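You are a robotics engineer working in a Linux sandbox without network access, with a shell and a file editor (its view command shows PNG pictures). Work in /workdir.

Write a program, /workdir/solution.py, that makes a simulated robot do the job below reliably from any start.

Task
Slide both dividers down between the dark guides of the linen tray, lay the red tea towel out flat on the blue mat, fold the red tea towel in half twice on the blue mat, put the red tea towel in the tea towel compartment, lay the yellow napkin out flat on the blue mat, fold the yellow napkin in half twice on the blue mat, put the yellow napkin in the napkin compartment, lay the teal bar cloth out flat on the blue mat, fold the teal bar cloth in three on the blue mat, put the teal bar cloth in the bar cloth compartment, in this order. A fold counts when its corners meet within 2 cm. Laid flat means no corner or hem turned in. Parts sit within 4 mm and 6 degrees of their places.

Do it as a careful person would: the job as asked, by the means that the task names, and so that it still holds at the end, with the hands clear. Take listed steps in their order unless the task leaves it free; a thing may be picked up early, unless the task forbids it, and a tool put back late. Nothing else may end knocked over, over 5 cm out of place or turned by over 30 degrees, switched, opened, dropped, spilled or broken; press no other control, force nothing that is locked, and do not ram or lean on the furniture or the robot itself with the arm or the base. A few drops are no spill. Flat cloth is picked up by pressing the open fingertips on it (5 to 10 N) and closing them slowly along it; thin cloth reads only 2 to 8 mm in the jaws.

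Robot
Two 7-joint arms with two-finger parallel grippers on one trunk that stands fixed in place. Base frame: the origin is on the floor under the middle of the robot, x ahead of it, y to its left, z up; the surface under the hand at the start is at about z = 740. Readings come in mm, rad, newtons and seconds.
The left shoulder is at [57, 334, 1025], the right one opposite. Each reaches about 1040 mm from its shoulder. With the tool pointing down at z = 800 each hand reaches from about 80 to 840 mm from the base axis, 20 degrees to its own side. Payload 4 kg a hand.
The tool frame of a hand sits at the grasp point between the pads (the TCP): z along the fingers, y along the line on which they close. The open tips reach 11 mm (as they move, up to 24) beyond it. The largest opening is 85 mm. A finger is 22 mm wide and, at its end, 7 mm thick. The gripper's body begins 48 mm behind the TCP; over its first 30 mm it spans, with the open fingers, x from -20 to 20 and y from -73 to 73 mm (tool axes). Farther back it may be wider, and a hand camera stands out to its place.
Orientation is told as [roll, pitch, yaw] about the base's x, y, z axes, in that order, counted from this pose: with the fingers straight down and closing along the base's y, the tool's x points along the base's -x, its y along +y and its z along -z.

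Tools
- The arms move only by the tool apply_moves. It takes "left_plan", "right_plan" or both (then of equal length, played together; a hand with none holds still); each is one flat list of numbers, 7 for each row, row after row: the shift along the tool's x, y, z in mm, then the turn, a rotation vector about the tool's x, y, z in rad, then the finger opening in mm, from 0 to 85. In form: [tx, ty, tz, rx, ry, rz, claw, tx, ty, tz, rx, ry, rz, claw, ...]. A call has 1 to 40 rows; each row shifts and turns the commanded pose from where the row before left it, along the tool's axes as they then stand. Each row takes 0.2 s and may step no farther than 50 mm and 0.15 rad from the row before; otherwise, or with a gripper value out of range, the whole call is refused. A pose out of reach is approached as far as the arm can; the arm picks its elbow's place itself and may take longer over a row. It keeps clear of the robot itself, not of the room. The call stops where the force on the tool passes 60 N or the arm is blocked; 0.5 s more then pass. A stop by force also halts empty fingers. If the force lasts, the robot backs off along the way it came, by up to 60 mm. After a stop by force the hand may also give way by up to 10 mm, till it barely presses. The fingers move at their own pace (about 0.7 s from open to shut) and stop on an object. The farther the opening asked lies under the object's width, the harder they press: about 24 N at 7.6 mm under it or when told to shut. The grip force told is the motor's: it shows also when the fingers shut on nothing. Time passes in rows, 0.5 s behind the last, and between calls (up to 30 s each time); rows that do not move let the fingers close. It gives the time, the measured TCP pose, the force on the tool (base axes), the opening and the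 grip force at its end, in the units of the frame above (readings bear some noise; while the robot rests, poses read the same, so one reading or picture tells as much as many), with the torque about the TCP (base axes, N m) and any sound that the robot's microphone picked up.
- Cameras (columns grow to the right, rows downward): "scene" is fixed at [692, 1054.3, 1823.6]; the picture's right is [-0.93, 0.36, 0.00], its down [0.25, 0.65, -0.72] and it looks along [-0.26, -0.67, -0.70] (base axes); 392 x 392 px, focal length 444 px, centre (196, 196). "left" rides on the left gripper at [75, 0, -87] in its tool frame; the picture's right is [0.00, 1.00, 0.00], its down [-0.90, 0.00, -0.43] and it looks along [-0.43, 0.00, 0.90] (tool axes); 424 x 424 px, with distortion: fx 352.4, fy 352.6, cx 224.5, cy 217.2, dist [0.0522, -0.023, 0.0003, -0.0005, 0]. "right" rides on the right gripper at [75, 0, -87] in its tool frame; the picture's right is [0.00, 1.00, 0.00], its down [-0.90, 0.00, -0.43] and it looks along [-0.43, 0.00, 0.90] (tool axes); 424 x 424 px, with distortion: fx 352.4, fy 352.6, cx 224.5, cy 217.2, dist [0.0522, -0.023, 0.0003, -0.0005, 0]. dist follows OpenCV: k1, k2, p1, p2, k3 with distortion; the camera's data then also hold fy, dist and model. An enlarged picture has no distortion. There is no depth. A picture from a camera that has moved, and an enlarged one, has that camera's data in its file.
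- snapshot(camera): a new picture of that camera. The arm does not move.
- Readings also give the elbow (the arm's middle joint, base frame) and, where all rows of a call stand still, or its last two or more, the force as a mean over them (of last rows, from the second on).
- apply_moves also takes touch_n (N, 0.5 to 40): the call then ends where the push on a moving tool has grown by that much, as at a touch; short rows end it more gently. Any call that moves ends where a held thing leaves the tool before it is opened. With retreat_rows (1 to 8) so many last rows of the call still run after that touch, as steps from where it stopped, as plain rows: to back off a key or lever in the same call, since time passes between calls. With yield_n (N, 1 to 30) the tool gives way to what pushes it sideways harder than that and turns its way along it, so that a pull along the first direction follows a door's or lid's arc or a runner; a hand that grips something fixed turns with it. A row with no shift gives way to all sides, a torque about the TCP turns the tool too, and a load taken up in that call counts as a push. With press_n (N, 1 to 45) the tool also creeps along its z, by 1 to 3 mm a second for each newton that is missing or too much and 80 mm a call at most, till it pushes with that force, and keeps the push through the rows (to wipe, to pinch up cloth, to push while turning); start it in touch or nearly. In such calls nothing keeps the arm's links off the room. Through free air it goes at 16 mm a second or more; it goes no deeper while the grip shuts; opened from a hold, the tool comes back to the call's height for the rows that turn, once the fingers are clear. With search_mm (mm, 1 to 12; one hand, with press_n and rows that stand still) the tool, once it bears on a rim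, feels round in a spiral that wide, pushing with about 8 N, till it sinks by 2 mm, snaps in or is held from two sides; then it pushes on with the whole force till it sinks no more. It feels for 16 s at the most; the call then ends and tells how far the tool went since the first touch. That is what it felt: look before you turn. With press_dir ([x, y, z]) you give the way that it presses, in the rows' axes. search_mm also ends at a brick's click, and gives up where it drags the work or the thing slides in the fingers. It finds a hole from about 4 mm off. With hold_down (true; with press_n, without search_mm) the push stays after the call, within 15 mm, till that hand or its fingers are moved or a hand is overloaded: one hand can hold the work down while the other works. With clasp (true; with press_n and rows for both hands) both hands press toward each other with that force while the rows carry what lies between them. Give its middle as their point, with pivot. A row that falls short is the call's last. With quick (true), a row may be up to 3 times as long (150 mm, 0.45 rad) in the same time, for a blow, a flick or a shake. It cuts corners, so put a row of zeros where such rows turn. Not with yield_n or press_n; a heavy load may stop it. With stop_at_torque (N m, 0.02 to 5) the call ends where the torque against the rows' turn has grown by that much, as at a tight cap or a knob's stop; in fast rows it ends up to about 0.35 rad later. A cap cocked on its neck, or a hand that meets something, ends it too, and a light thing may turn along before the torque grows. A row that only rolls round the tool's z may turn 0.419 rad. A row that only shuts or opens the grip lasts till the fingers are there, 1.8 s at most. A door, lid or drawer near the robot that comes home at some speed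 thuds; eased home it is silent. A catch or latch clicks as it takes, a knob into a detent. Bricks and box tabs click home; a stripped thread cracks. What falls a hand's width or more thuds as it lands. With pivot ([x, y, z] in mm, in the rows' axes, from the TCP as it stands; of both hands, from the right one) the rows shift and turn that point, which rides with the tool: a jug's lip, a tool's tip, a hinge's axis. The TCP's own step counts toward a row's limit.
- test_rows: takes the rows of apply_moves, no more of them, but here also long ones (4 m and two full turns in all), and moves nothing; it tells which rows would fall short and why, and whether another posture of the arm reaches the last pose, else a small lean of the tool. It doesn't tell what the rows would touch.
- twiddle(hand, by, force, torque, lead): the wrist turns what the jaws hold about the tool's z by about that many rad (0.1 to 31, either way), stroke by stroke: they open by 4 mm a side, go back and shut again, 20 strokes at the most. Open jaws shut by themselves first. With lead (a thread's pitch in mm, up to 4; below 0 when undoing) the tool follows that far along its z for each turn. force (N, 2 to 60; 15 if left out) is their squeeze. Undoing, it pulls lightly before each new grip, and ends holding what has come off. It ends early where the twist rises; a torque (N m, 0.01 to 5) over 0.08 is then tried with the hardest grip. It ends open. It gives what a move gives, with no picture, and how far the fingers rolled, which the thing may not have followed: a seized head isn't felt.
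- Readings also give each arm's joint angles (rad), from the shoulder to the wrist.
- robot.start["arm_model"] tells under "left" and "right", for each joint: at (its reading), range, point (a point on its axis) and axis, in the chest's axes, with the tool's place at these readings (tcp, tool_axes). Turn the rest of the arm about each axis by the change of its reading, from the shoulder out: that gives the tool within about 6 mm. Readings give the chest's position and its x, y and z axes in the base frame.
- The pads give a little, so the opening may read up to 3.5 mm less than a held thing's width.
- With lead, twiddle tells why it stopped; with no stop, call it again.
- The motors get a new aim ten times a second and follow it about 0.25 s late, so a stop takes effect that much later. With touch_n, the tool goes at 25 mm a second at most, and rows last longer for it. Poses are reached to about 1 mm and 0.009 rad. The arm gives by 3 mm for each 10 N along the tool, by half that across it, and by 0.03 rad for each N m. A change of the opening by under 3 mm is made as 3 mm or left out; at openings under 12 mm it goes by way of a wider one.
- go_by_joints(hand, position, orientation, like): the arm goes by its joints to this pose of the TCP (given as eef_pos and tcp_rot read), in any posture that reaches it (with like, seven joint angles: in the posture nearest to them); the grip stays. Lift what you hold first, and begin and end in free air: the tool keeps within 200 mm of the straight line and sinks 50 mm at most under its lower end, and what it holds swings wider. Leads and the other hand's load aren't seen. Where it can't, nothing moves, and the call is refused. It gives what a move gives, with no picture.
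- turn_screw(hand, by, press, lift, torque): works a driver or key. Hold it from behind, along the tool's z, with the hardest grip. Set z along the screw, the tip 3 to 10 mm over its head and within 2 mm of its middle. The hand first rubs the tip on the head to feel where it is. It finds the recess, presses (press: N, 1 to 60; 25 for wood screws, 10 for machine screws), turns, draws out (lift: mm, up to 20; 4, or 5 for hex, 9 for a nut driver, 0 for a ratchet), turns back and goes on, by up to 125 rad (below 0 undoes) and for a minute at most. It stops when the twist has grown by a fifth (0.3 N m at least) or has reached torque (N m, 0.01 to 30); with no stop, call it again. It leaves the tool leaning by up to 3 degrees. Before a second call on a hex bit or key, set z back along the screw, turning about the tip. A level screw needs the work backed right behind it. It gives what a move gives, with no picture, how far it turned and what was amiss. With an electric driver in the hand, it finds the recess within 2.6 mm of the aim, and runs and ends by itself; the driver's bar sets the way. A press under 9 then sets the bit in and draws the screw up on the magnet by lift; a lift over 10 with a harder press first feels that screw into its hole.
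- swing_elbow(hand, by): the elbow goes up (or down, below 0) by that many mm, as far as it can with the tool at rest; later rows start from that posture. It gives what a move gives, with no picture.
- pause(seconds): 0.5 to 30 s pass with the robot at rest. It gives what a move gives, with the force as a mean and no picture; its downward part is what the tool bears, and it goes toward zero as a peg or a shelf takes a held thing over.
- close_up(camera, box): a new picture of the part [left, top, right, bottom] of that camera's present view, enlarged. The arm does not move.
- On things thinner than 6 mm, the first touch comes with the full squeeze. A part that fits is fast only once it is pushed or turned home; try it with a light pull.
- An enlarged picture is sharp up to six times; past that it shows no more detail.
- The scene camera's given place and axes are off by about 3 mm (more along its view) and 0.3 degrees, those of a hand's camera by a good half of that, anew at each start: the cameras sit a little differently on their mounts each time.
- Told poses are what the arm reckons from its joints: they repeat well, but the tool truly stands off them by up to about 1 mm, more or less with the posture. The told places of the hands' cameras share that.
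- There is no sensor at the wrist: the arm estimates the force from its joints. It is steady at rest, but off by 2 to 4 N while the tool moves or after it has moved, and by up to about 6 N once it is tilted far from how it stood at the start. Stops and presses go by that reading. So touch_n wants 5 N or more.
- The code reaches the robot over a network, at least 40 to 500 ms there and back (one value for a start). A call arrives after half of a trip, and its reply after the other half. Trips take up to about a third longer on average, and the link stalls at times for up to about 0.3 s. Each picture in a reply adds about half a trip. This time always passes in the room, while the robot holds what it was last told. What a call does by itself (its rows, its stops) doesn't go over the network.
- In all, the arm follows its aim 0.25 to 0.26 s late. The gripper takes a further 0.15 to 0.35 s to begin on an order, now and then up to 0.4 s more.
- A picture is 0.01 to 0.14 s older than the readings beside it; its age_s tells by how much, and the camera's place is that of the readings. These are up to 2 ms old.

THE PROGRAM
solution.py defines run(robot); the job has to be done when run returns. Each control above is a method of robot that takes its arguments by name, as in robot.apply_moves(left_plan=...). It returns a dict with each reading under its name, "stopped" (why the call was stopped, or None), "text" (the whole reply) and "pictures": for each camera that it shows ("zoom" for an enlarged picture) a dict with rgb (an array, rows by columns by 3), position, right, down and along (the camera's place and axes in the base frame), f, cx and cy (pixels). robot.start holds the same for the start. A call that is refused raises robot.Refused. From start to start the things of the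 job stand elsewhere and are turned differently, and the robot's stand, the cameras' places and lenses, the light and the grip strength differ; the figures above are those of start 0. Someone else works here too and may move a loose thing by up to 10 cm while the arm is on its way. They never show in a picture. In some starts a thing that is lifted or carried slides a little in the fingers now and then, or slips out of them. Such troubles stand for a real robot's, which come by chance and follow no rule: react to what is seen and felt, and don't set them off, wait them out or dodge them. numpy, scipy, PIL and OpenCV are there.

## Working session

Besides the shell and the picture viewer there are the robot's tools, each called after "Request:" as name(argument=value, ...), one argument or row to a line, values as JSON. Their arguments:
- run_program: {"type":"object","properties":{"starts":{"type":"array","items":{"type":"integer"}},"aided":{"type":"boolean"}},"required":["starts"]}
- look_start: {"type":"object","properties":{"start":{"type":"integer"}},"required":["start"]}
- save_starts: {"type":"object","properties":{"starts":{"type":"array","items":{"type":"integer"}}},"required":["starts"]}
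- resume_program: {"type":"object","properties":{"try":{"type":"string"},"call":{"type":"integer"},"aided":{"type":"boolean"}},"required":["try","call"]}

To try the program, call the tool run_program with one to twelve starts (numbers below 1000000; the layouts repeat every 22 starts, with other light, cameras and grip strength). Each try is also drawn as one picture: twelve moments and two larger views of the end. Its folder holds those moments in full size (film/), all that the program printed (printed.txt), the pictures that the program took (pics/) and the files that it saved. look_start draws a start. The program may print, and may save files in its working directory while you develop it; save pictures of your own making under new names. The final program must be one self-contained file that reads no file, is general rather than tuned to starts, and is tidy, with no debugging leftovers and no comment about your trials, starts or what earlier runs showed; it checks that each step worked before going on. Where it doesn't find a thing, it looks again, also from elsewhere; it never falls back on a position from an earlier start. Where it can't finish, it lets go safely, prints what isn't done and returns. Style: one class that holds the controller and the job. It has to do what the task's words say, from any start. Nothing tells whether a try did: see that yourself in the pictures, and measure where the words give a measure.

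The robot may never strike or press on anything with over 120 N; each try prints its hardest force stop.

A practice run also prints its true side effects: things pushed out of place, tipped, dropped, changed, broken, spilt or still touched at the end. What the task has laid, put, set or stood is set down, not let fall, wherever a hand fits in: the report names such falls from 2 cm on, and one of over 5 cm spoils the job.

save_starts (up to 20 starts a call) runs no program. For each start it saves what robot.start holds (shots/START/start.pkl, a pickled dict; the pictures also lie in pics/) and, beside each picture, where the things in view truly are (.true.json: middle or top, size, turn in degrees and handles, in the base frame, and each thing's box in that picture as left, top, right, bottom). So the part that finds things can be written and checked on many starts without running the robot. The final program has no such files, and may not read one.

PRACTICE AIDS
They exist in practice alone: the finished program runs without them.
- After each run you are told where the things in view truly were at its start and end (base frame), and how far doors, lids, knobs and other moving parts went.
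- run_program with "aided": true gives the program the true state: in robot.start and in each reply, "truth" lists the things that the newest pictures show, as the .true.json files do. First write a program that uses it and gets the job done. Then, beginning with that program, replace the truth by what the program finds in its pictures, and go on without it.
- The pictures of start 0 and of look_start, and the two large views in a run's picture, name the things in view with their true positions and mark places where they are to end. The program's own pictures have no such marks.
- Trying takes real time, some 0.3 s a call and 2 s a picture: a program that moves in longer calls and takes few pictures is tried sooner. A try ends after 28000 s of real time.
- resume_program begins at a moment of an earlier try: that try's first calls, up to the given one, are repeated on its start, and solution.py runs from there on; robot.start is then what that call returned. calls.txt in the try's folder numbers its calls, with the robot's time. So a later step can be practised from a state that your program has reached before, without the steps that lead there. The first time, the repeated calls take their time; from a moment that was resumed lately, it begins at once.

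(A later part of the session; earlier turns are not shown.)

View /workdir/dev/scenes0.png

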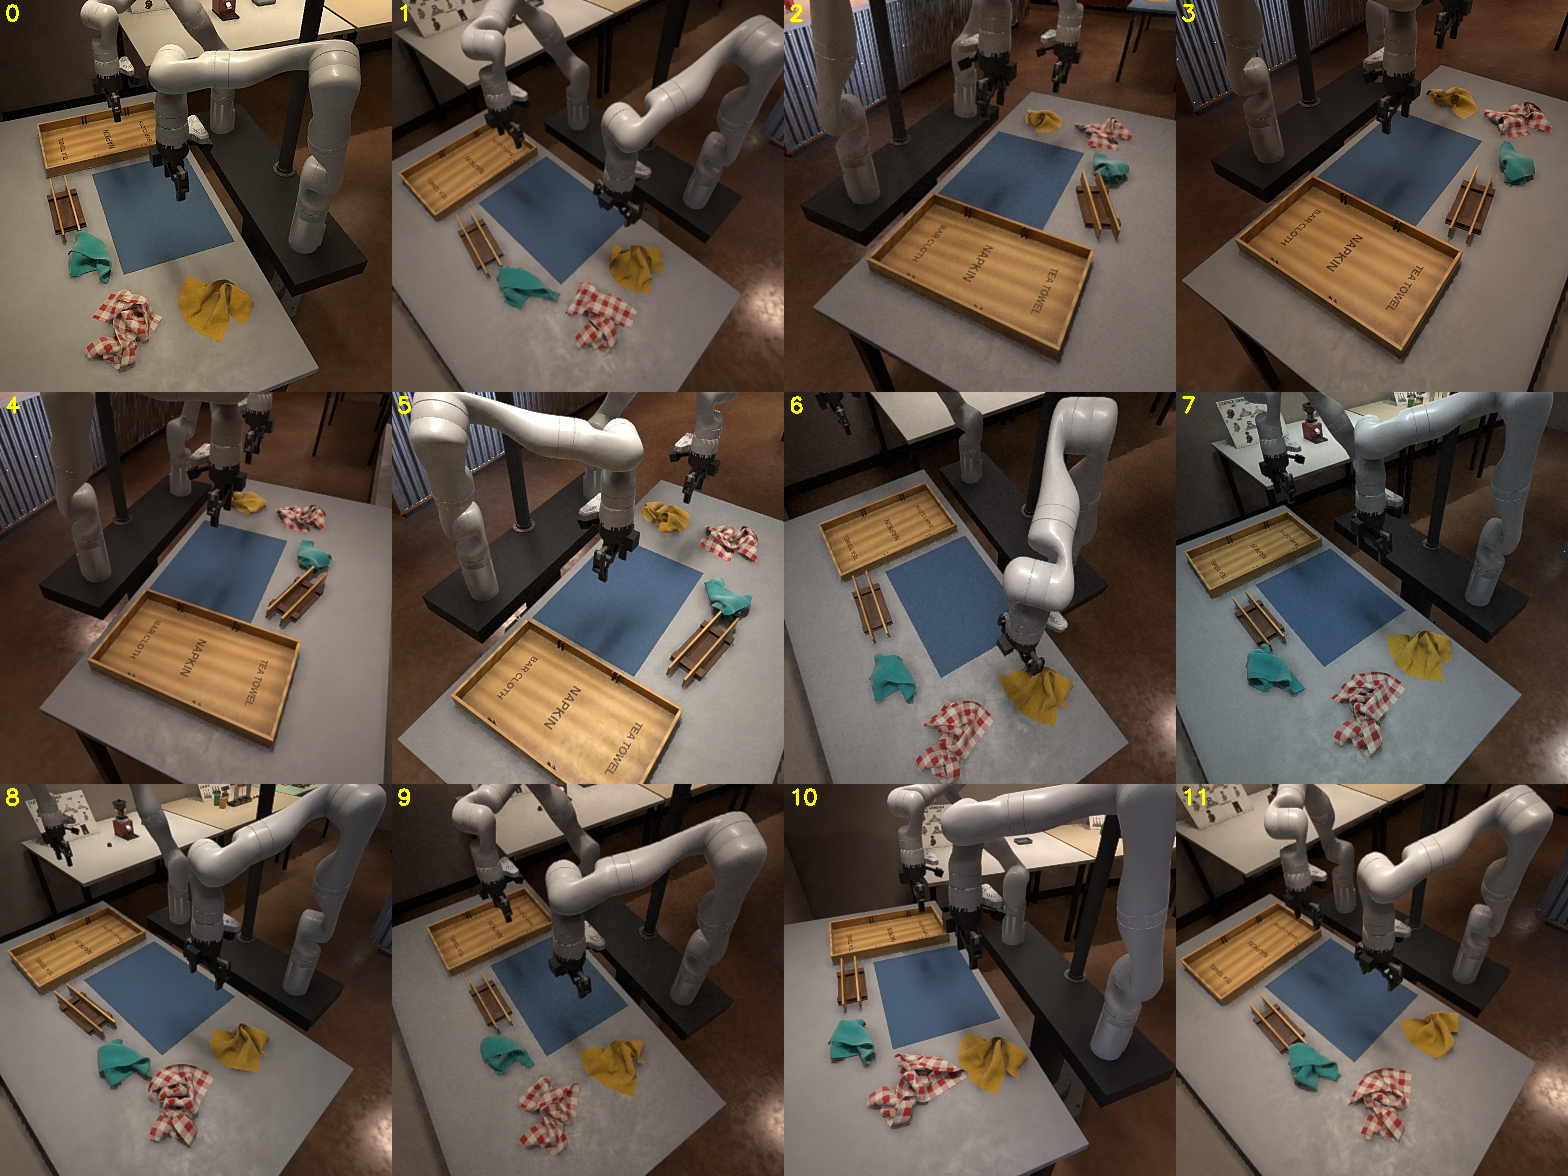

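View /workdir/dev/scenes1.png

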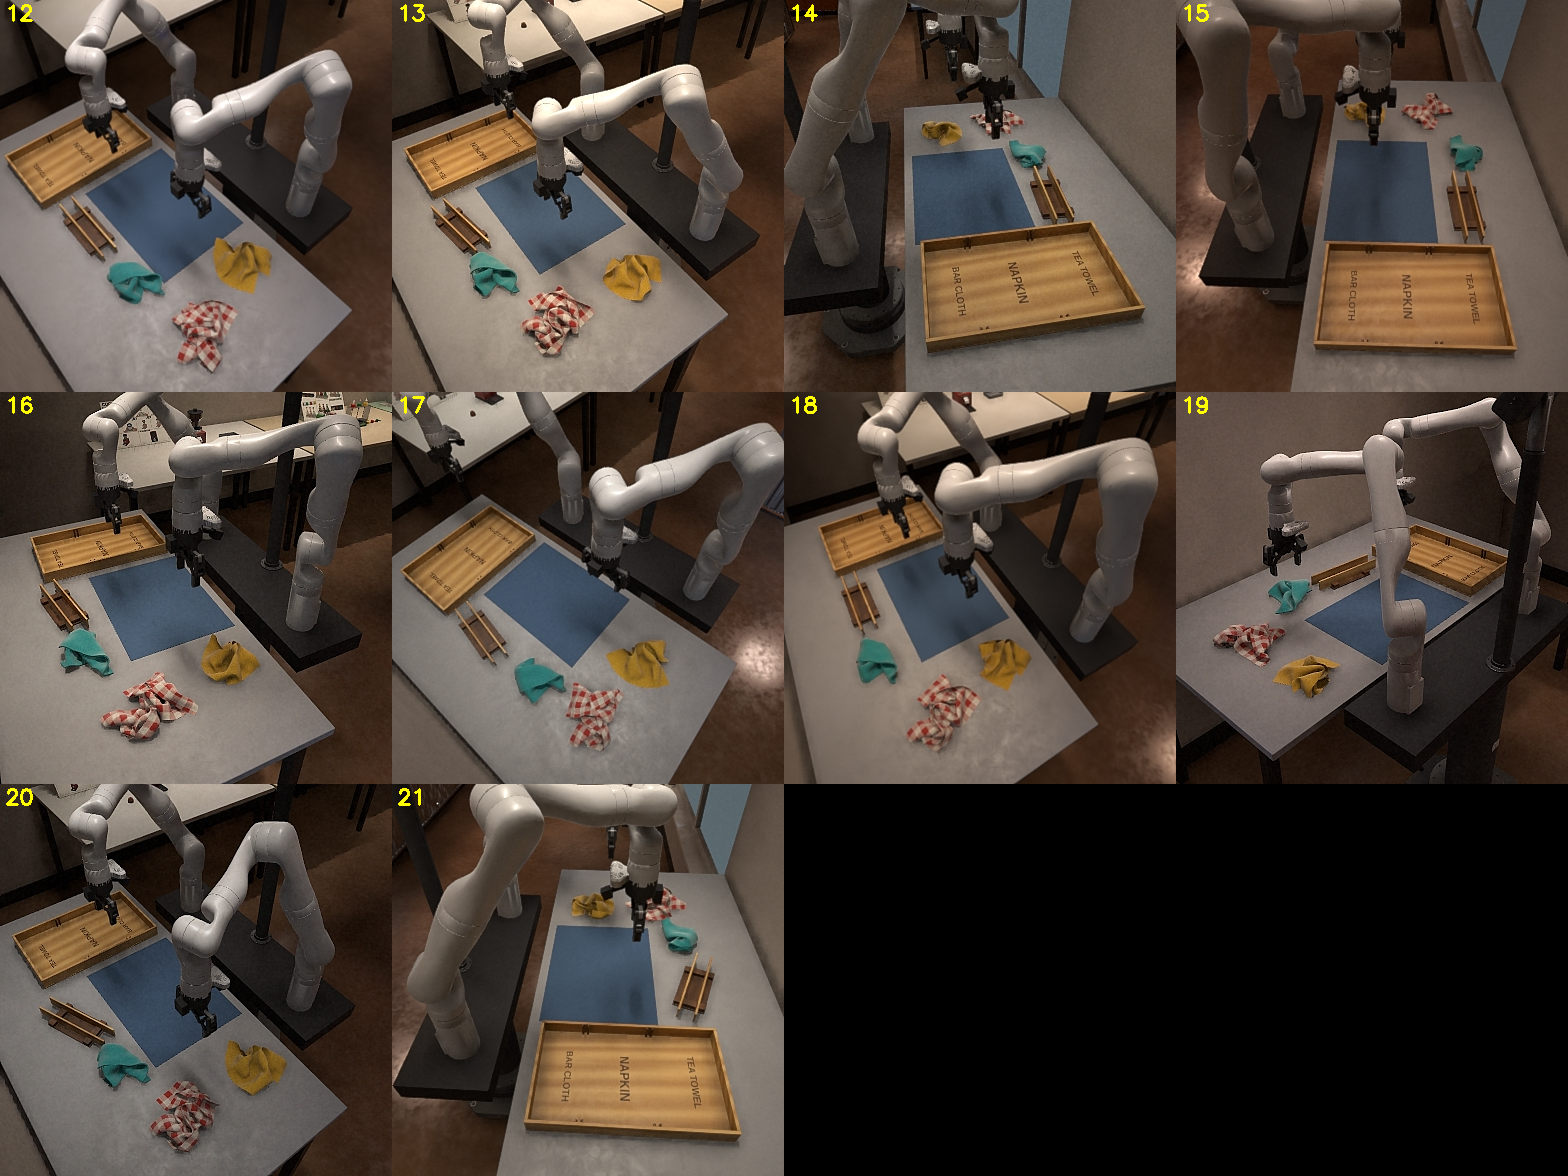

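```bash
cd /workdir; cat > solution.py <<'EOF'
import time, pickle, os
import numpy as np
from scipy.spatial.transform import Rotation as Rot
R0 = np.diag([-1., 1., -1.])
def rot(r=0, p=0, y=0):
    return Rot.from_euler('xyz', [r, p, y]).as_matrix() @ R0
class C:
    def __init__(s, robot):
        s.robot = robot; s.last = robot.start; s.grip = {'left': 85., 'right': 85.}
    def pose(s, h):
        return np.array(s.last[h + '_eef_pos'], float), rot(*s.last[h + '_tcp_rot'])
    def move(s, goals, step=45., turn=0.14, **kw):
        n = 1
        for h, (p, R, g) in goals.items():
            p0, Ra = s.pose(h)
            n = max(n, int(np.ceil(np.linalg.norm(np.array(p) - p0) / step)), int(np.ceil(np.linalg.norm(Rot.from_matrix(Ra.T @ R).as_rotvec()) / turn)))
        plans = {}
        for h, (p, R, g) in goals.items():
            p0, Ra = s.pose(h)
            w = Rot.from_matrix(Ra.T @ R).as_rotvec() / n
            d = (np.array(p) - p0) / n
            rows = []
            for i in range(n):
                rows += list(Ra.T @ d) + list(w) + [g]
                Ra = Ra @ Rot.from_rotvec(w).as_matrix()
            plans[h + '_plan'] = [float(x) for x in rows]
        t = time.time()
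        s.last = s.robot.apply_moves(**plans, **kw)
        print('move', n, 'rows', round(time.time() - t, 2), 's', list(s.last.get('pictures', {})))
        print(s.last['text'])
        return s.last
def run(robot):
    print(os.getcwd(), os.listdir('.'), [a for a in dir(robot) if not a.startswith('_')])
    c = C(robot)
    print(robot.start.keys())
    r = c.move({'right': ([585, -410, 1080], rot(0, 0.44, 0), 85), 'left': ([560, 420, 1100], rot(0, 0.44, 0), 85)})
    print(r.keys())
    for cam in ('left', 'right'):
        t = time.time(); r = robot.snapshot(camera=cam); print('snap', time.time() - t, r.keys(), r['text'])
    print(r.get('truth'))
    t = time.time(); r = robot.close_up(camera='left', box=[60, 212, 272, 424]); print('zoom', time.time() - t, r['text'], {k: (v if k != 'rgb' else v.shape) for k, v in r['pictures']['zoom'].items()})
    r = c.move({'right': ([585, -300, 860], rot(0, 0.44, 0), 85), 'left': ([640, 425, 900], rot(0, 0.44, 0), 85)})
    for cam in ('left', 'right'):
        t = time.time(); r = robot.snapshot(camera=cam); print('snap', time.time() - t)
    r = c.move({'right': ([740, -68, 880], rot(0, 0.44, 0), 85), 'left': ([656, 425, 850], rot(0, 0, 0), 60)})
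    r = robot.snapshot(camera='right')
    r = c.move({'left': ([656, 425, 745], rot(0, 0, 0), 60)}, touch_n=6)
    t = time.time()
    c.last = robot.apply_moves(left_plan=[0, 0, 0, 0, 0, 0, 40, 0, 0, 0, 0, 0, 0, 20, 0, 0, 0, 0, 0, 0, 0], press_n=7)
    print(time.time() - t, c.last['text'])
    r = c.move({'left': ([600, 300, 1200], rot(0, 0, 0), 0)})
    r = robot.snapshot(camera='scene')
    print(r.get('truth'))
EOF
```

```text
(no output)
```

Request:
run_program(
  starts=[0],
  aided=true,
)

```text
start 0: the program ran to its end; ended at 21 s after 13 calls; force stops 0; side effects: check towel is still touched; picture: runs/003_start0/film.png
truly, at the start (base frame, mm): bamboo divider middle [712.0, -68.0, 766.0], turned -89.0 degrees; bamboo divider middle [762.0, -68.0, 766.0], turned -89.0 degrees; red tea towel middle [656.0, 425.0, 757.0], its own corners [[727.0, 494.0, 741.0], [773.0, 451.0, 748.0], [735.0, 358.0, 741.0], [574.0, 442.0, 745.0]], 23% lying open; blue mat top [440.0, 10.0, 742.0], turned -90.0 degrees; tea towel compartment top [676.0, -410.0, 748.0], turned -90.0 degrees; yellow napkin middle [392.0, 437.0, 756.0], its own corners [[359.0, 529.0, 741.0], [352.0, 403.0, 742.0], [441.0, 320.0, 741.0], [436.0, 550.0, 741.0]], 37% lying open; napkin compartment top [495.0, -410.0, 748.0], turned -90.0 degrees; teal bar cloth middle [699.0, 153.0, 764.0], its own corners [[766.0, 145.0, 744.0], [678.0, 99.0, 745.0], [760.0, 135.0, 763.0], [671.0, 265.0, 743.0]], 26% lying open; bar cloth compartment top [344.0, -410.0, 748.0], turned -90.0 degrees; bamboo linen tray middle [525.0, -410.0, 764.0], turned -90.0 degrees; divider rest middle [737.0, -68.0, 750.0], turned -89.0 degrees
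truly, at the end (base frame, mm): bamboo divider middle [712.0, -68.0, 766.0], turned -89.0 degrees; bamboo divider middle [762.0, -68.0, 766.0], turned -89.0 degrees; red tea towel middle [596.0, 306.0, 1117.0], its own corners [[611.0, 393.0, 1027.0], [632.0, 258.0, 1062.0], [556.0, 256.0, 973.0], [524.0, 338.0, 1145.0]], 11% lying open; blue mat top [440.0, 10.0, 742.0], turned -90.0 degrees; tea towel compartment top [676.0, -410.0, 748.0], turned -90.0 degrees; yellow napkin middle [392.0, 437.0, 756.0], its own corners [[359.0, 529.0, 741.0], [352.0, 403.0, 742.0], [441.0, 320.0, 741.0], [436.0, 550.0, 741.0]], 37% lying open; teal bar cloth middle [699.0, 153.0, 764.0], its own corners [[766.0, 145.0, 744.0], [678.0, 99.0, 745.0], [760.0, 135.0, 763.0], [671.0, 265.0, 743.0]], 26% lying open; divider rest middle [737.0, -68.0, 750.0], turned -89.0 degrees; bamboo linen tray middle [525.0, -410.0, 764.0], turned -90.0 degrees
ent: [-0.18, -0.64, -0.03]
left_gripper_width: 7.2
left_grasp_force: 18.1
left_joint angles: [-0.017, 0.693, -0.272, 0.41, 0.188, 2.054, 3.039]
left_elbow: [327.0, 340.0, 1350.0]
left hand out of reach, approached as far as the arm can: row 10 (row 10: joint 6, 7 at its end (1 is at the shoulder); short by 8.0 mm and 0.0 rad)
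right_eef_pos: [638.5, -222.1, 888.4]
right_tcp_rot: [0.002, 0.424, -0.003]
right_force: [-1.4, -1.5, -1.3]
right_moment: [0.25, -0.11, -0.16]
right_gripper_width: 85.1
right_grasp_force: 0.1
right_joint angles: [0.138, 1.262, -0.099, 0.258, 0.017, 2.04, 2.953]
right_elbow: [458.0, -280.0, 1153.2]
left joints allow a turn about the tool's z of: [0.0, -6.283]
chest position: [-0.0, -0.0, 1024.8]
chest axes: [[1.0, 0.0, 0.0], [0.0, 1.0, 0.0], [0.0, 0.0, 1.0]]
[{'name': 'bamboo divider', 'centre': [712.0, -68.0, 766.0], 'size': [277.0, 6.0, 40.0], 'yaw': -89.0, 'tilt': 0, 'foot_top_z': [746.0, 786.0]}, {'name': 'bamboo divider', 'centre': [762.0, -68.0, 766.0], 'size': [277.0, 6.0, 40.0], 'yaw': -89.0, 'tilt': 0, 'foot_top_z': [746.0, 786.0]}, {'name': 'red tea towel', 'centre': [596.0, 305.0, 1117.0], 'corners': [[524.0, 338.0, 1145.0], [560.0, 245.0, 999.0], [669.0, 289.0, 1044.0], [610.0, 391.0, 1026.0]], 'top_z': 1193.0, 'own_corners': [[610.0, 391.0, 1026.0], [633.0, 258.0, 1062.0], [553.0, 251.0, 973.0], [524.0, 338.0, 1145.0]], 'lies_open': 0.11}, {'name': 'blue mat', 'top': [440.0, 10.0, 742.0], 'size': [480.0, 360.0], 'yaw': -90.0}, {'name': 'tea towel compartment', 'top': [676.0, -410.0, 748.0], 'size': [280.0, 175.0], 'yaw': -90.0}, {'name': 'yellow napkin', 'centre': [392.0, 437.0, 756.0], 'corners': [[302.0, 474.0, 741.0], [441.0, 320.0, 741.0], [503.0, 421.0, 744.0], [436.0, 550.0, 741.0]], 'top_z': 793.0, 'own_corners': [[359.0, 529.0, 741.0], [352.0, 403.0, 742.0], [441.0, 320.0, 741.0], [436.0, 550.0, 741.0]], 'lies_open': 0.37}, {'name': 'teal bar cloth', 'centre': [699.0, 153.0, 764.0], 'corners': [[648.0, 138.0, 764.0], [721.0, 74.0, 783.0], [770.0, 190.0, 745.0], [671.0, 265.0, 743.0]], 'top_z': 796.0, 'own_corners': [[766.0, 145.0, 744.0], [678.0, 99.0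, 745.0], [760.0, 135.0, 763.0], [671.0, 265.0, 743.0]], 'lies_open': 0.26}, {'name': 'divider rest', 'centre': [737.0, -68.0, 750.0], 'size': [180.0, 100.0, 20.0], 'yaw': -89.0, 'tilt': 0, 'foot_top_z': [740.0, 760.0]}, {'name': 'bamboo linen tray', 'centre': [525.0, -410.0, 764.0], 'size': [296.0, 493.0, 48.0], 'yaw': -90.0, 'tilt': 0, 'foot_top_z': [740.0, 788.0]}]
```

```bash
cd /workdir; ls -R runs/003_start0; cat runs/003_start0/calls.txt; cat runs/003_start0/printed.txt | cut -c1-400 | grep -v chest | head -150
```

```text
runs/003_start0:
calls.txt
film
film.png
pics
printed.txt
solution.py

runs/003_start0/film:
00_0s.png
01_0s.png
02_7s.png
03_7s.png
04_14s.png
05_14s.png
06_21s.png
07_21s.png
08_21s.png
09_21s.png
10_21s.png
11_21s.png

runs/003_start0/pics:
000_left.json
000_left.png
000_right.json
000_right.png
000_scene.json
000_scene.png
002_left.json
002_left.png
003_right.json
003_right.png
004_zoom.json
004_zoom.png
006_left.json
006_left.png
007_right.json
007_right.png
010_right.json
010_right.png
016_scene.json
016_scene.png
1 2.6 s apply_moves
2 2.7 s snapshot
3 2.8 s snapshot
4 3.0 s close_up
5 4.6 s apply_moves
6 4.8 s snapshot
7 4.9 s snapshot
8 6.8 s apply_moves
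9 7.0 s snapshot
10 13.6 s apply_moves
11 16.8 s apply_moves
12 20.8 s apply_moves
13 20.9 s snapshot
/workdir/runs/003_start0 ['.link', 'solution.py', 'printed.txt', 'pics'] ['Refused', 'start']
move 6 rows 3.3 s []
time_s: 2.6
left_eef_pos: [535.3, 387.5, 1095.7]
left_tcp_rot: [-0.001, 0.334, 0.001]
left_force: [0.4, -0.3, 1.1]
left_moment: [0.08, -0.07, 0.03]
left_gripper_width: 85.1
left_grasp_force: 0.1
left_joint angles: [-0.293, 0.74, -0.552, 0.745, 0.335, 2.056, 3.056]
left_elbow: [327.1, 417.0, 1338.1]
left hand out of reach, approached as far as the arm can: row 5 (row 5: joint 6, 7 at its end (1 is at the shoulder); short by 13.0 mm and 0.035 rad)
right_eef_pos: [567.3, -363.8, 1064.5]
right_tcp_rot: [0.002, 0.342, -0.004]
right_force: [0.3, -1.1, -0.7]
right_moment: [0.17, 0.05, -0.21]
right_gripper_width: 85.1
right_grasp_force: 0.1
right_joint angles: [-0.187, 0.827, -0.428, 0.649, 0.283, 2.047, 3.06]
right_elbow: [360.9, -393.1, 1312.1]
right hand out of reach, approached as far as the arm can: row 5 (row 5: joint 6, 7 at its end (1 is at the shoulder); short by 11.0 mm and 0.017 rad)
left joints allow a turn about the tool's z of: [0.0, -6.283]
right joints allow a turn about the tool's z of: [6.283, 0.0]
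dict_keys(['stopped', 'text', 'time_s', 'left_eef_pos', 'left_tcp_rot', 'left_force', 'left_moment', 'left_gripper_width', 'left_grasp_force', 'left_joint angles', 'left_elbow', 'left hand out of reach, approached as far as the arm can', 'right_eef_pos', 'right_tcp_rot', 'right_force', 'right_moment', 'right_gripper_width', 'right_grasp_force', 'right_joint angles', 'right_elbow', 'right hand out 
snap 0.6660463809967041 dict_keys(['stopped', 'text', 'taken', 'truth', 'pictures']) taken
snap 0.9218595027923584 dict_keys(['stopped', 'text', 'taken', 'truth', 'pictures']) taken
[{'name': 'bamboo divider', 'centre': [712.0, -68.0, 766.0], 'size': [277.0, 6.0, 40.0], 'yaw': -89.0, 'tilt': 0, 'foot_top_z': [746.0, 786.0]}, {'name': 'bamboo divider', 'centre': [762.0, -68.0, 766.0], 'size': [277.0, 6.0, 40.0], 'yaw': -89.0, 'tilt': 0, 'foot_top_z': [746.0, 786.0]}, {'name': 'red tea towel', 'centre': [656.0, 425.0, 757.0], 'corners': [[556.0, 426.0, 741.0], [667.0, 301.0, 74
zoom 0.6565663814544678 2.02 times; it has an f, cx and cy of its own {'position': array([ 492.7,  387.3, 1203.1]), 'right': array([-6.0e-04,  1.0e+00, -2.2e-03]), 'down': array([9.938e-01, 9.000e-04, 1.111e-01]), 'along': array([ 0.1111, -0.0022, -0.9938]), 'f': 710.8, 'cx': 328.2, 'cy': 11.9, 'age_s': 0.048, 'rgb': (424, 424, 3)}
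move 6 rows 1.59 s []
time_s: 4.6
left_eef_pos: [616.9, 416.8, 940.5]
left_tcp_rot: [0.0, 0.405, -0.003]
left_force: [-0.2, 0.2, 0.1]
left_moment: [0.06, 0.0, 0.11]
left_gripper_width: 85.1
left_grasp_force: 0.1
left_joint angles: [-0.279, 1.161, -0.841, 0.476, 0.726, 2.049, 3.067]
left_elbow: [426.9, 443.0, 1197.0]
left hand out of reach, approached as far as the arm can: row 5 (row 5: joint 6, 7 at its end (1 is at the shoulder); short by 10.0 mm and 0.017 rad)
right_eef_pos: [582.8, -311.8, 894.8]
right_tcp_rot: [-0.002, 0.424, 0.003]
right_force: [-1.6, -1.1, 0.3]
right_moment: [0.18, -0.19, -0.23]
right_gripper_width: 85.1
right_grasp_force: 0.3
right_joint angles: [-0.12, 1.012, -0.419, 0.859, 0.283, 1.745, 2.946]
right_elbow: [411.9, -379.2, 1249.8]
left joints allow a turn about the tool's z of: [0.0, -6.283]
right joints allow a turn about the tool's z of: [6.283, -0.175]
snap 0.694028377532959
snap 0.7336821556091309
move 7 rows 2.37 s []
time_s: 6.8
left_eef_pos: [633.5, 420.8, 901.9]
left_tcp_rot: [0.002, 0.234, 0.001]
left_force: [0.5, 0.1, 1.0]
left_moment: [0.05, -0.09, 0.04]
left_gripper_width: 60.4
left_grasp_force: 0.0
left_joint angles: [-0.403, 1.089, -0.88, 0.799, 0.712, 1.719, 2.955]
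left_elbow: [397.9, 482.0, 1224.0]
right_eef_pos: [638.7, -222.1, 888.5]
right_tcp_rot: [0.002, 0.424, -0.003]
right_force: [-0.8, -2.3, -1.3]
right_moment: [0.34, -0.2, -0.26]
right_gripper_width: 85.1
right_grasp_force: 0.0
right_joint angles: [0.138, 1.262, -0.099, 0.258, 0.016, 2.04, 2.955]
right_elbow: [458.0, -280.1, 1154.0]
right hand out of reach, approached as far as the arm can: row 3 (row 3: joint 6 at its end (1 is at the shoulder); short by 19.0 mm and 0.0 rad)
left joints allow a turn about the tool's z of: [0.175, -6.283]
right joints allow a turn about the tool's z of: [6.109, 0.0]
move 4 rows 13.26 s []
time_s: 13.6
left_eef_pos: [653.9, 424.9, 765.0]
left_tcp_rot: [-0.002, 0.023, 0.003]
left_force: [-1.6, 2.1, 1.4]
left_moment: [-0.23, -0.28, 0.05]
left_gripper_width: 60.4
left_grasp_force: 0.1
left_joint angles: [-0.52, 1.164, -0.859, 1.175, 0.85, 1.18, 2.798]
left_elbow: [390.0, 528.0, 1196.0]
right_eef_pos: [638.5, -222.2, 888.5]
right_tcp_rot: [0.002, 0.424, -0.003]
right_force: [-0.3, -1.5, -1.4]
right_moment: [0.28, -0.04, -0.23]
right_gripper_width: 85.1
right_grasp_force: 0.0
right_joint angles: [0.138, 1.262, -0.099, 0.258, 0.017, 2.04, 2.955]
right_elbow: [457.9, -281.1, 1154.0]
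left joints allow a turn about the tool's z of: [0.349, -6.283]
stopped in row 4 (left hand): the force on the tool changed by as much as was asked; the commanded pose now lies on the row's line, as far along as the tool got
18.055973529815674 time_s: 16.8
left_eef_pos: [655.4, 424.2, 771.5]
left_tcp_rot: [0.003, 0.021, 0.003]
left_force: [-2.2, 0.9, 9.0]
left_mean force: [-1.82, 0.75, 9.11]
left_moment: [-0.23, -0.27, -0.08]
left_gripper_width: 9.5
left_grasp_force: 24.2
left_joint angles: [-0.515, 1.155, -0.859, 1.168, 0.846, 1.19, 2.798]
left_elbow: [388.9, 525.2, 1199.1]
right_eef_pos: [638.3, -222.2, 888.6]
right_tcp_rot: [0.002, 0.424, -0.003]
right_force: [-0.5, -1.3, -1.3]
right_mean force: [-0.42, -1.39, -1.39]
right_moment: [0.22, -0.07, -0.23]
right_gripper_width: 85.1
right_grasp_force: 0.0
right_joint angles: [0.138, 1.262, -0.099, 0.258, 0.017, 2.04, 2.953]
right_elbow: [458.0, -280.0, 1153.2]
left joints allow a turn about the tool's z of: [0.349, -6.283]
move 10 rows 18.67 s []
time_s: 20.8
left_eef_pos: [601.8, 304.0, 1185.7]
left_tcp_rot: [-0.005, 0.007, -0.003]
left_force: [-3.3, 1.3, -1.5]
left_moment: [-0.18, -0.64, -0.03]
left_gripper_width: 7.2
left_grasp_force: 18.1
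left_joint angles: [-0.017, 0.693, -0.272, 0.41, 0.188, 2.054, 3.039]
left_elbow: [327.0, 340.0, 1350.0]
left hand out of reach, approached as far as the arm can: row 10 (row 10: joint 6, 7 at its end (1 is at the shoulder); short by 8.0 mm and 0.0 rad)
right_eef_pos: [638.5, -222.1, 888.4]
right_tcp_rot: [0.002, 0.424, -0.003]
right_force: [-1.4, -1.5, -1.3]
right_moment: [0.25, -0.11, -0.16]
right_gripper_width: 85.1
right_grasp_force: 0.1
right_joint angles: [0.138, 1.262, -0.099, 0.258, 0.017, 2.04, 2.953]
right_elbow: [458.0, -280.0, 1153.2]
left joints allow a turn about the tool's z of: [0.0, -6.283]
[{'name': 'bamboo divider', 'centre': [712.0, -68.0, 766.0], 'size': [277.0, 6.0, 40.0], 'yaw': -89.0, 'tilt': 0, 'foot_top_z': [746.0, 786.0]}, {'name': 'bamboo divider', 'centre': [762.0, -68.0, 766.0], 'size': [277.0, 6.0, 40.0], 'yaw': -89.0, 'tilt': 0, 'foot_top_z': [746.0, 786.0]}, {'name': 'red tea towel', 'centre': [596.0, 305.0, 1117.0], 'corners': [[524.0, 338.0, 1145.0], [560.0, 245.0, 
```

View /workdir/runs/003_start0/film.png

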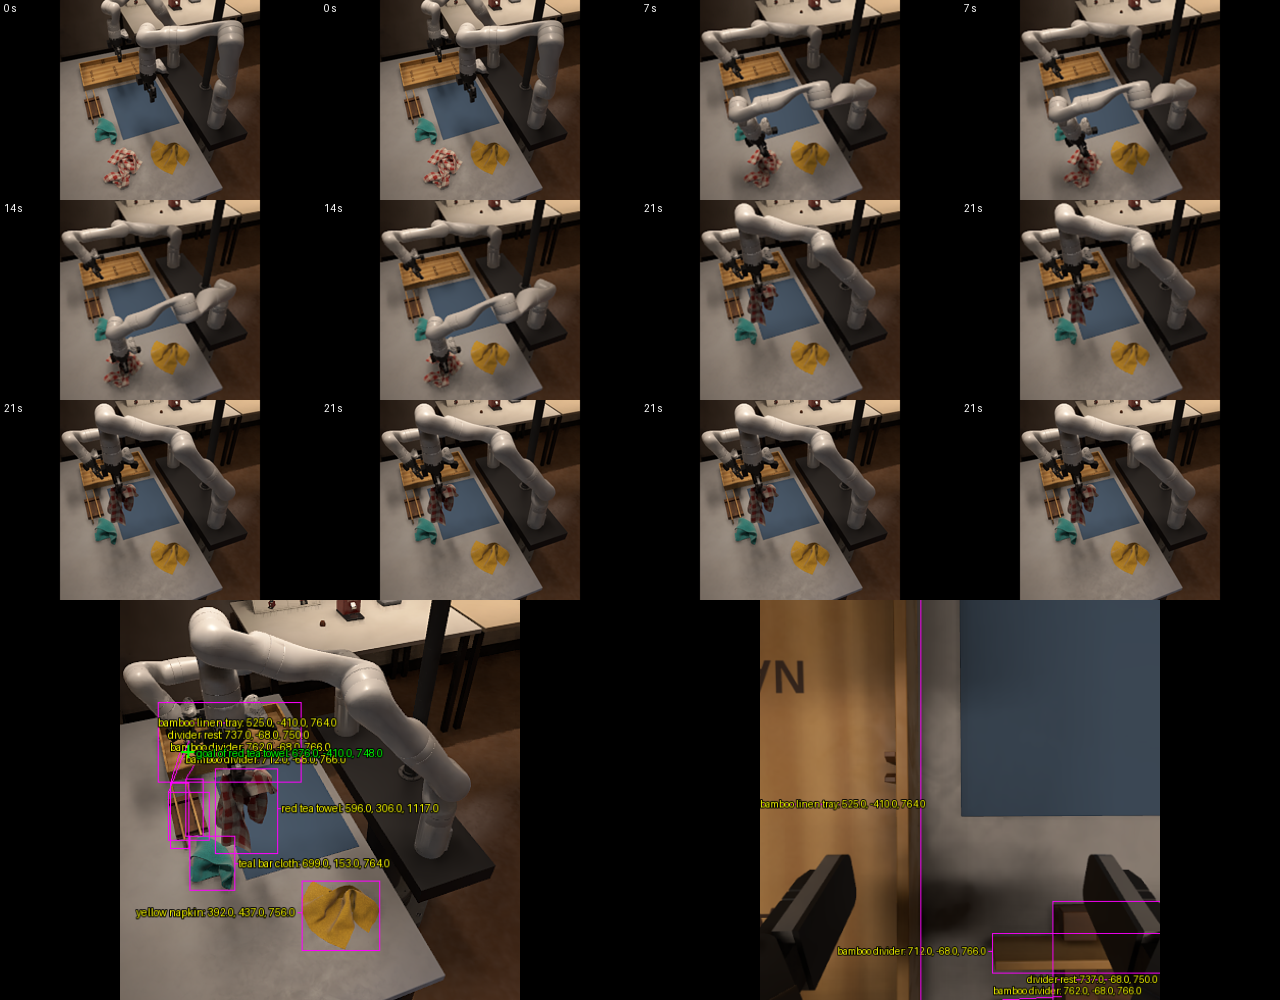

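```bash
cd /workdir; cat > dev/sheet.py <<'EOF'
import sys, cv2, numpy as np, os
def sheet(files, out, cols=3, scale=1.0, size=None):
    ims=[]
    for f in files:
        im=cv2.imread(f)
        if size: im=cv2.resize(im,(size,int(round(size*im.shape[0]/im.shape[1]))),interpolation=cv2.INTER_AREA if size<im.shape[1] else cv2.INTER_CUBIC)
        elif scale!=1: im=cv2.resize(im,None,fx=scale,fy=scale,interpolation=cv2.INTER_CUBIC)
        cv2.putText(im,os.path.basename(f)[:-4],(4,14),0,0.45,(0,255,255),1)
        ims.append(im)
    H=max(i.shape[0] for i in ims); W=max(i.shape[1] for i in ims)
    rows=(len(ims)+cols-1)//cols
    g=np.zeros((rows*H,min(cols,len(ims))*W,3),np.uint8)
    for k,im in enumerate(ims):
        g[k//cols*H:k//cols*H+im.shape[0],k%cols*W:k%cols*W+im.shape[1]]=im
    cv2.imwrite(out,g)
if __name__=='__main__':
    out,cols,size=sys.argv[1],int(sys.argv[2]),int(sys.argv[3])
    sheet(sys.argv[4:],out,cols,size=size or None)
EOF
python3 dev/sheet.py dev/v.png 3 0 runs/003_start0/pics/00[2-7]*.png runs/003_start0/pics/016*.png
```

```text
(no output)
```

View /workdir/dev/v.png

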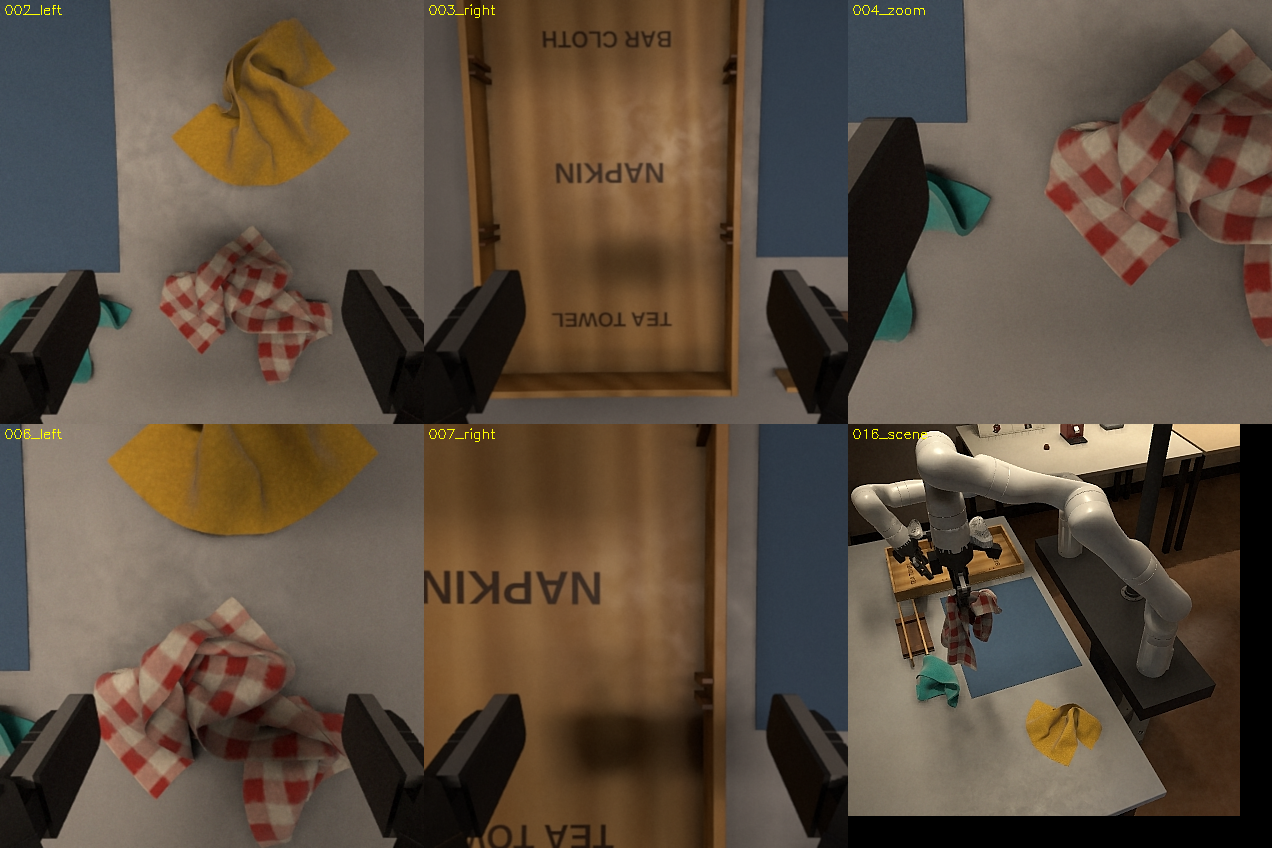

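```bash
cd /workdir; cat > dev/base.py <<'EOF'
import time, pickle, os
import numpy as np, cv2
from scipy.spatial.transform import Rotation as Rot
R0 = np.diag([-1., 1., -1.])
HANDS = ('left', 'right')
def rot(r=0, p=0, y=0):
    return Rot.from_euler('xyz', [r, p, y]).as_matrix() @ R0
def unit(v):
    v = np.asarray(v, float); return v / np.linalg.norm(v)
class Pose:
    """TCP position, unwrapped yaw, and lean (horizontal vector toward which the wrist leans, length = angle)."""
    def __init__(s, p, yaw=0., lean=(0., 0.)):
        s.v = np.r_[np.asarray(p, float), yaw, lean]
    p = property(lambda s: s.v[:3]); yaw = property(lambda s: s.v[3]); lean = property(lambda s: s.v[4:])
    @property
    def R(s):
        return Rot.from_rotvec([-s.v[5], s.v[4], 0]).as_matrix() @ rot(y=s.v[3])
    def but(s, p=None, dp=(0, 0, 0), z=None, yaw=None, lean=None):
        q = Pose((s.p if p is None else np.asarray(p, float)) + dp, s.yaw if yaw is None else yaw, s.lean if lean is None else lean)
        if z is not None: q.v[2] = z
        return q
    def __repr__(s): return f'Pose({np.round(s.p,1)}, {s.yaw:.3f}, {np.round(s.lean,3)})'
def mix(a, b, t):
    v = a.v + (b.v - a.v) * t
    return Pose(v[:3], v[3], v[4:])
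class Base:
    def __init__(s, robot):
        s.robot = robot; s.last = robot.start; s.grip = {h: 85. for h in HANDS}
        s.yaw = {'left': 0., 'right': 0.}; s.t0 = time.time(); s.verbose = True; s.shots = []
        for h in HANDS:
            if 'left_eef_pos' in s.last:
                y = s.pose(h).yaw
                sg = 1 if h == 'left' else -1
                if sg * y < -1.6: s.yaw[h] = y + sg * 2 * np.pi
                else: s.yaw[h] = y
                s.grip[h] = 0. if s.last[h + '_grasp_force'] > 5 else min(85., s.last[h + '_gripper_width'])
    def log(s, *a):
        print(f"[{s.last.get('time_s', 0):6.1f} {time.time() - s.t0:5.0f}]", *a, flush=True)
    def pose(s, h):
        R = rot(*s.last[h + '_tcp_rot']); up = -R[:, 2]
        n = np.hypot(*up[:2]); lean = up[:2] / max(n, 1e-9) * np.arctan2(n, up[2])
        F = Rot.from_rotvec([-lean[1], lean[0], 0]).as_matrix().T @ R
        y = np.arctan2(-F[0, 1], F[1, 1])
        y += 2 * np.pi * np.round((s.yaw[h] - y) / (2 * np.pi))
        return Pose(s.last[h + '_eef_pos'], y, lean)
    def force(s, h): return np.array(s.last.get(h + '_mean force', s.last[h + '_force']))
    def width(s, h): return s.last[h + '_gripper_width']
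    def play(s, paths, grips=None, **kw):
        n = len(next(iter(paths.values())))
        grips = grips or {}
        for k in range(0, n, 40):
            plans = {}
            for h, path in paths.items():
                a = s.pose(h); rows = []
                for i in range(k, min(n, k + 40)):
                    b = path[i]; Ra = a.R
                    g = grips.get(h, s.grip[h]); g = g[i] if np.ndim(g) else g
                    rows += [*(Ra.T @ (b.p - a.p)), *Rot.from_matrix(Ra.T @ b.R).as_rotvec(), g]
                    a = b
                plans[h + '_plan'] = [float(x) for x in rows]; s.grip[h] = g
                s.yaw[h] = (s.pose(h).yaw + a.yaw) / 2
            s.last = s.robot.apply_moves(**plans, **kw)
            for h in paths: s.yaw[h] = s.pose(h).yaw
            notes = [l for l in s.last['text'].split('\n') if not l.startswith(('left_', 'right_', 'time_s', 'chest')) and 'joints allow' not in l]
            if s.verbose or notes:
                s.log('rows', n, kw, *[f"{h[0]}: {s.pose(h)} w{s.width(h)} F{np.round(s.force(h),1)}" for h in paths], *notes)
            if s.last['stopped'] or any('out of reach' in l for l in notes): return False
        return True
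    def rows(s, ways, step=45., turn=0.135):
        cur = {h: s.pose(h) for h in ways}; out = {h: [] for h in ways}
        for k in range(len(next(iter(ways.values())))):
            n = 1
            for h in ways:
                d = ways[h][k].v - cur[h].v
                n = max(n, int(np.ceil(np.linalg.norm(d[:3]) / step)), int(np.ceil(np.linalg.norm(d[3:]) / turn)))
            for h in ways:
                out[h] += [mix(cur[h], ways[h][k], (i + 1) / n) for i in range(n)]; cur[h] = ways[h][k]
        return out
    def move(s, ways, grips=None, step=45., turn=0.135, **kw):
        ways = {h: (w if isinstance(w, list) else [w]) for h, w in ways.items()}
        return s.play(s.rows(ways, step, turn), grips, **kw)
    def hold(s, grips, n=1, **kw):
        return s.play({h: [s.pose(h)] * n for h in grips}, grips, **kw)
    def snap(s, cam, tag='', box=None):
        r = s.robot.snapshot(camera=cam) if box is None else s.robot.close_up(camera=cam, box=[int(b) for b in box])
        s.truth_now = r.get('truth')
        pic = r['pictures'][cam if box is None else 'zoom']
        s.shots.append(tag)
        with open(f'shot{len(s.shots):03d}_{tag}.pkl', 'wb') as f:
            pickle.dump(dict(pic=pic, cam=cam, truth=s.truth_now, read={k: v for k, v in s.last.items() if k not in ('pictures', 'truth', 'text')}), f)
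        return pic
    def true(s, name, fresh=False):
        if fresh: s.truth_now = s.robot.snapshot(camera='scene')['truth']
        src = getattr(s, 'truth_now', None) or s.robot.start['truth']
        r = [t for t in src if name in t['name']] or [t for t in s.robot.start['truth'] if name in t['name']]
        return r
def project(pic, P):
    d = np.asarray(P, float) - pic['position']
    z = d @ pic['along']; x = d @ pic['right'] / z; y = d @ pic['down'] / z
    if 'dist' in pic:
        k1, k2, p1, p2, k3 = pic['dist']; r2 = np.minimum(x * x + y * y, 1.5)
        g = 1 + r2 * (k1 + r2 * (k2 + r2 * k3))
        x, y = x * g + 2 * p1 * x * y + p2 * (r2 + 2 * x * x), y * g + p1 * (r2 + 2 * y * y) + 2 * p2 * x * y
    return np.stack([pic['cx'] + pic['f'] * x, pic['cy'] + pic.get('fy', pic['f']) * y], -1)
def box_round(pic, P, half):
    u = project(pic, P); n = pic['rgb'].shape[0]
    u = np.clip(np.round(u), half, n - half)
    return [u[0] - half, u[1] - half, u[0] + half, u[1] + half]
EOF
cat > solution.py <<'EOF'
import sys; sys.path.insert(0, '/workdir/dev')
from base import *
def run(robot):
    c = Base(robot)
    tray = np.array(c.true('tea towel compartment')[0]['top']) + [-151, 0, 0]
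    mat = tray + [-85, 420, 0]
    divs = c.true('bamboo divider')
    c.move({'right': Pose([400, -560, 1120], -0.5, (0, 0)), 'left': Pose([400, 560, 1120], 0.5, (0, 0))})
    for h in HANDS: c.snap(h, 'survey')
    c.move({'right': Pose([400, -170, 1120], 0, (0, 0)), 'left': Pose([400, 170, 1120], 0, (0, 0))})
    for h in HANDS: c.snap(h, 'survey')
    c.move({'left': Pose([450, 500, 1050], 0.5)})
    slot = tray + [60.5, 0, 0]
    c.move({'right': Pose([slot[0], slot[1], 1000], -np.pi / 2)})
    c.snap('right', 'tray')
    c.move({'right': Pose([slot[0], slot[1] - 110, 830], -np.pi / 2)})
    pic = c.snap('right', 'guide')
    c.snap('right', 'guidez', box_round(pic, [slot[0], slot[1] - 138, 775], 60))
    c.move({'right': Pose([slot[0], slot[1] + 65, 830], -np.pi / 2)})
    pic = c.snap('right', 'guide')
    c.snap('right', 'guidez', box_round(pic, [slot[0], slot[1] + 138, 775], 60))
    d = np.array(divs[0]['centre'])
    c.move({'right': Pose([d[0] - 30, d[1] - 150, 960], -np.pi / 2, (0, -0.15))})
    pic = c.snap('right', 'div')
    c.move({'right': Pose([d[0] - 100, d[1], 960], 0, (0, 0))})
    pic = c.snap('right', 'div')
    c.snap('right', 'divz', box_round(pic, d + [20, -70, 0], 60))
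    c.log('done')
EOF
```

```text
(no output)
```

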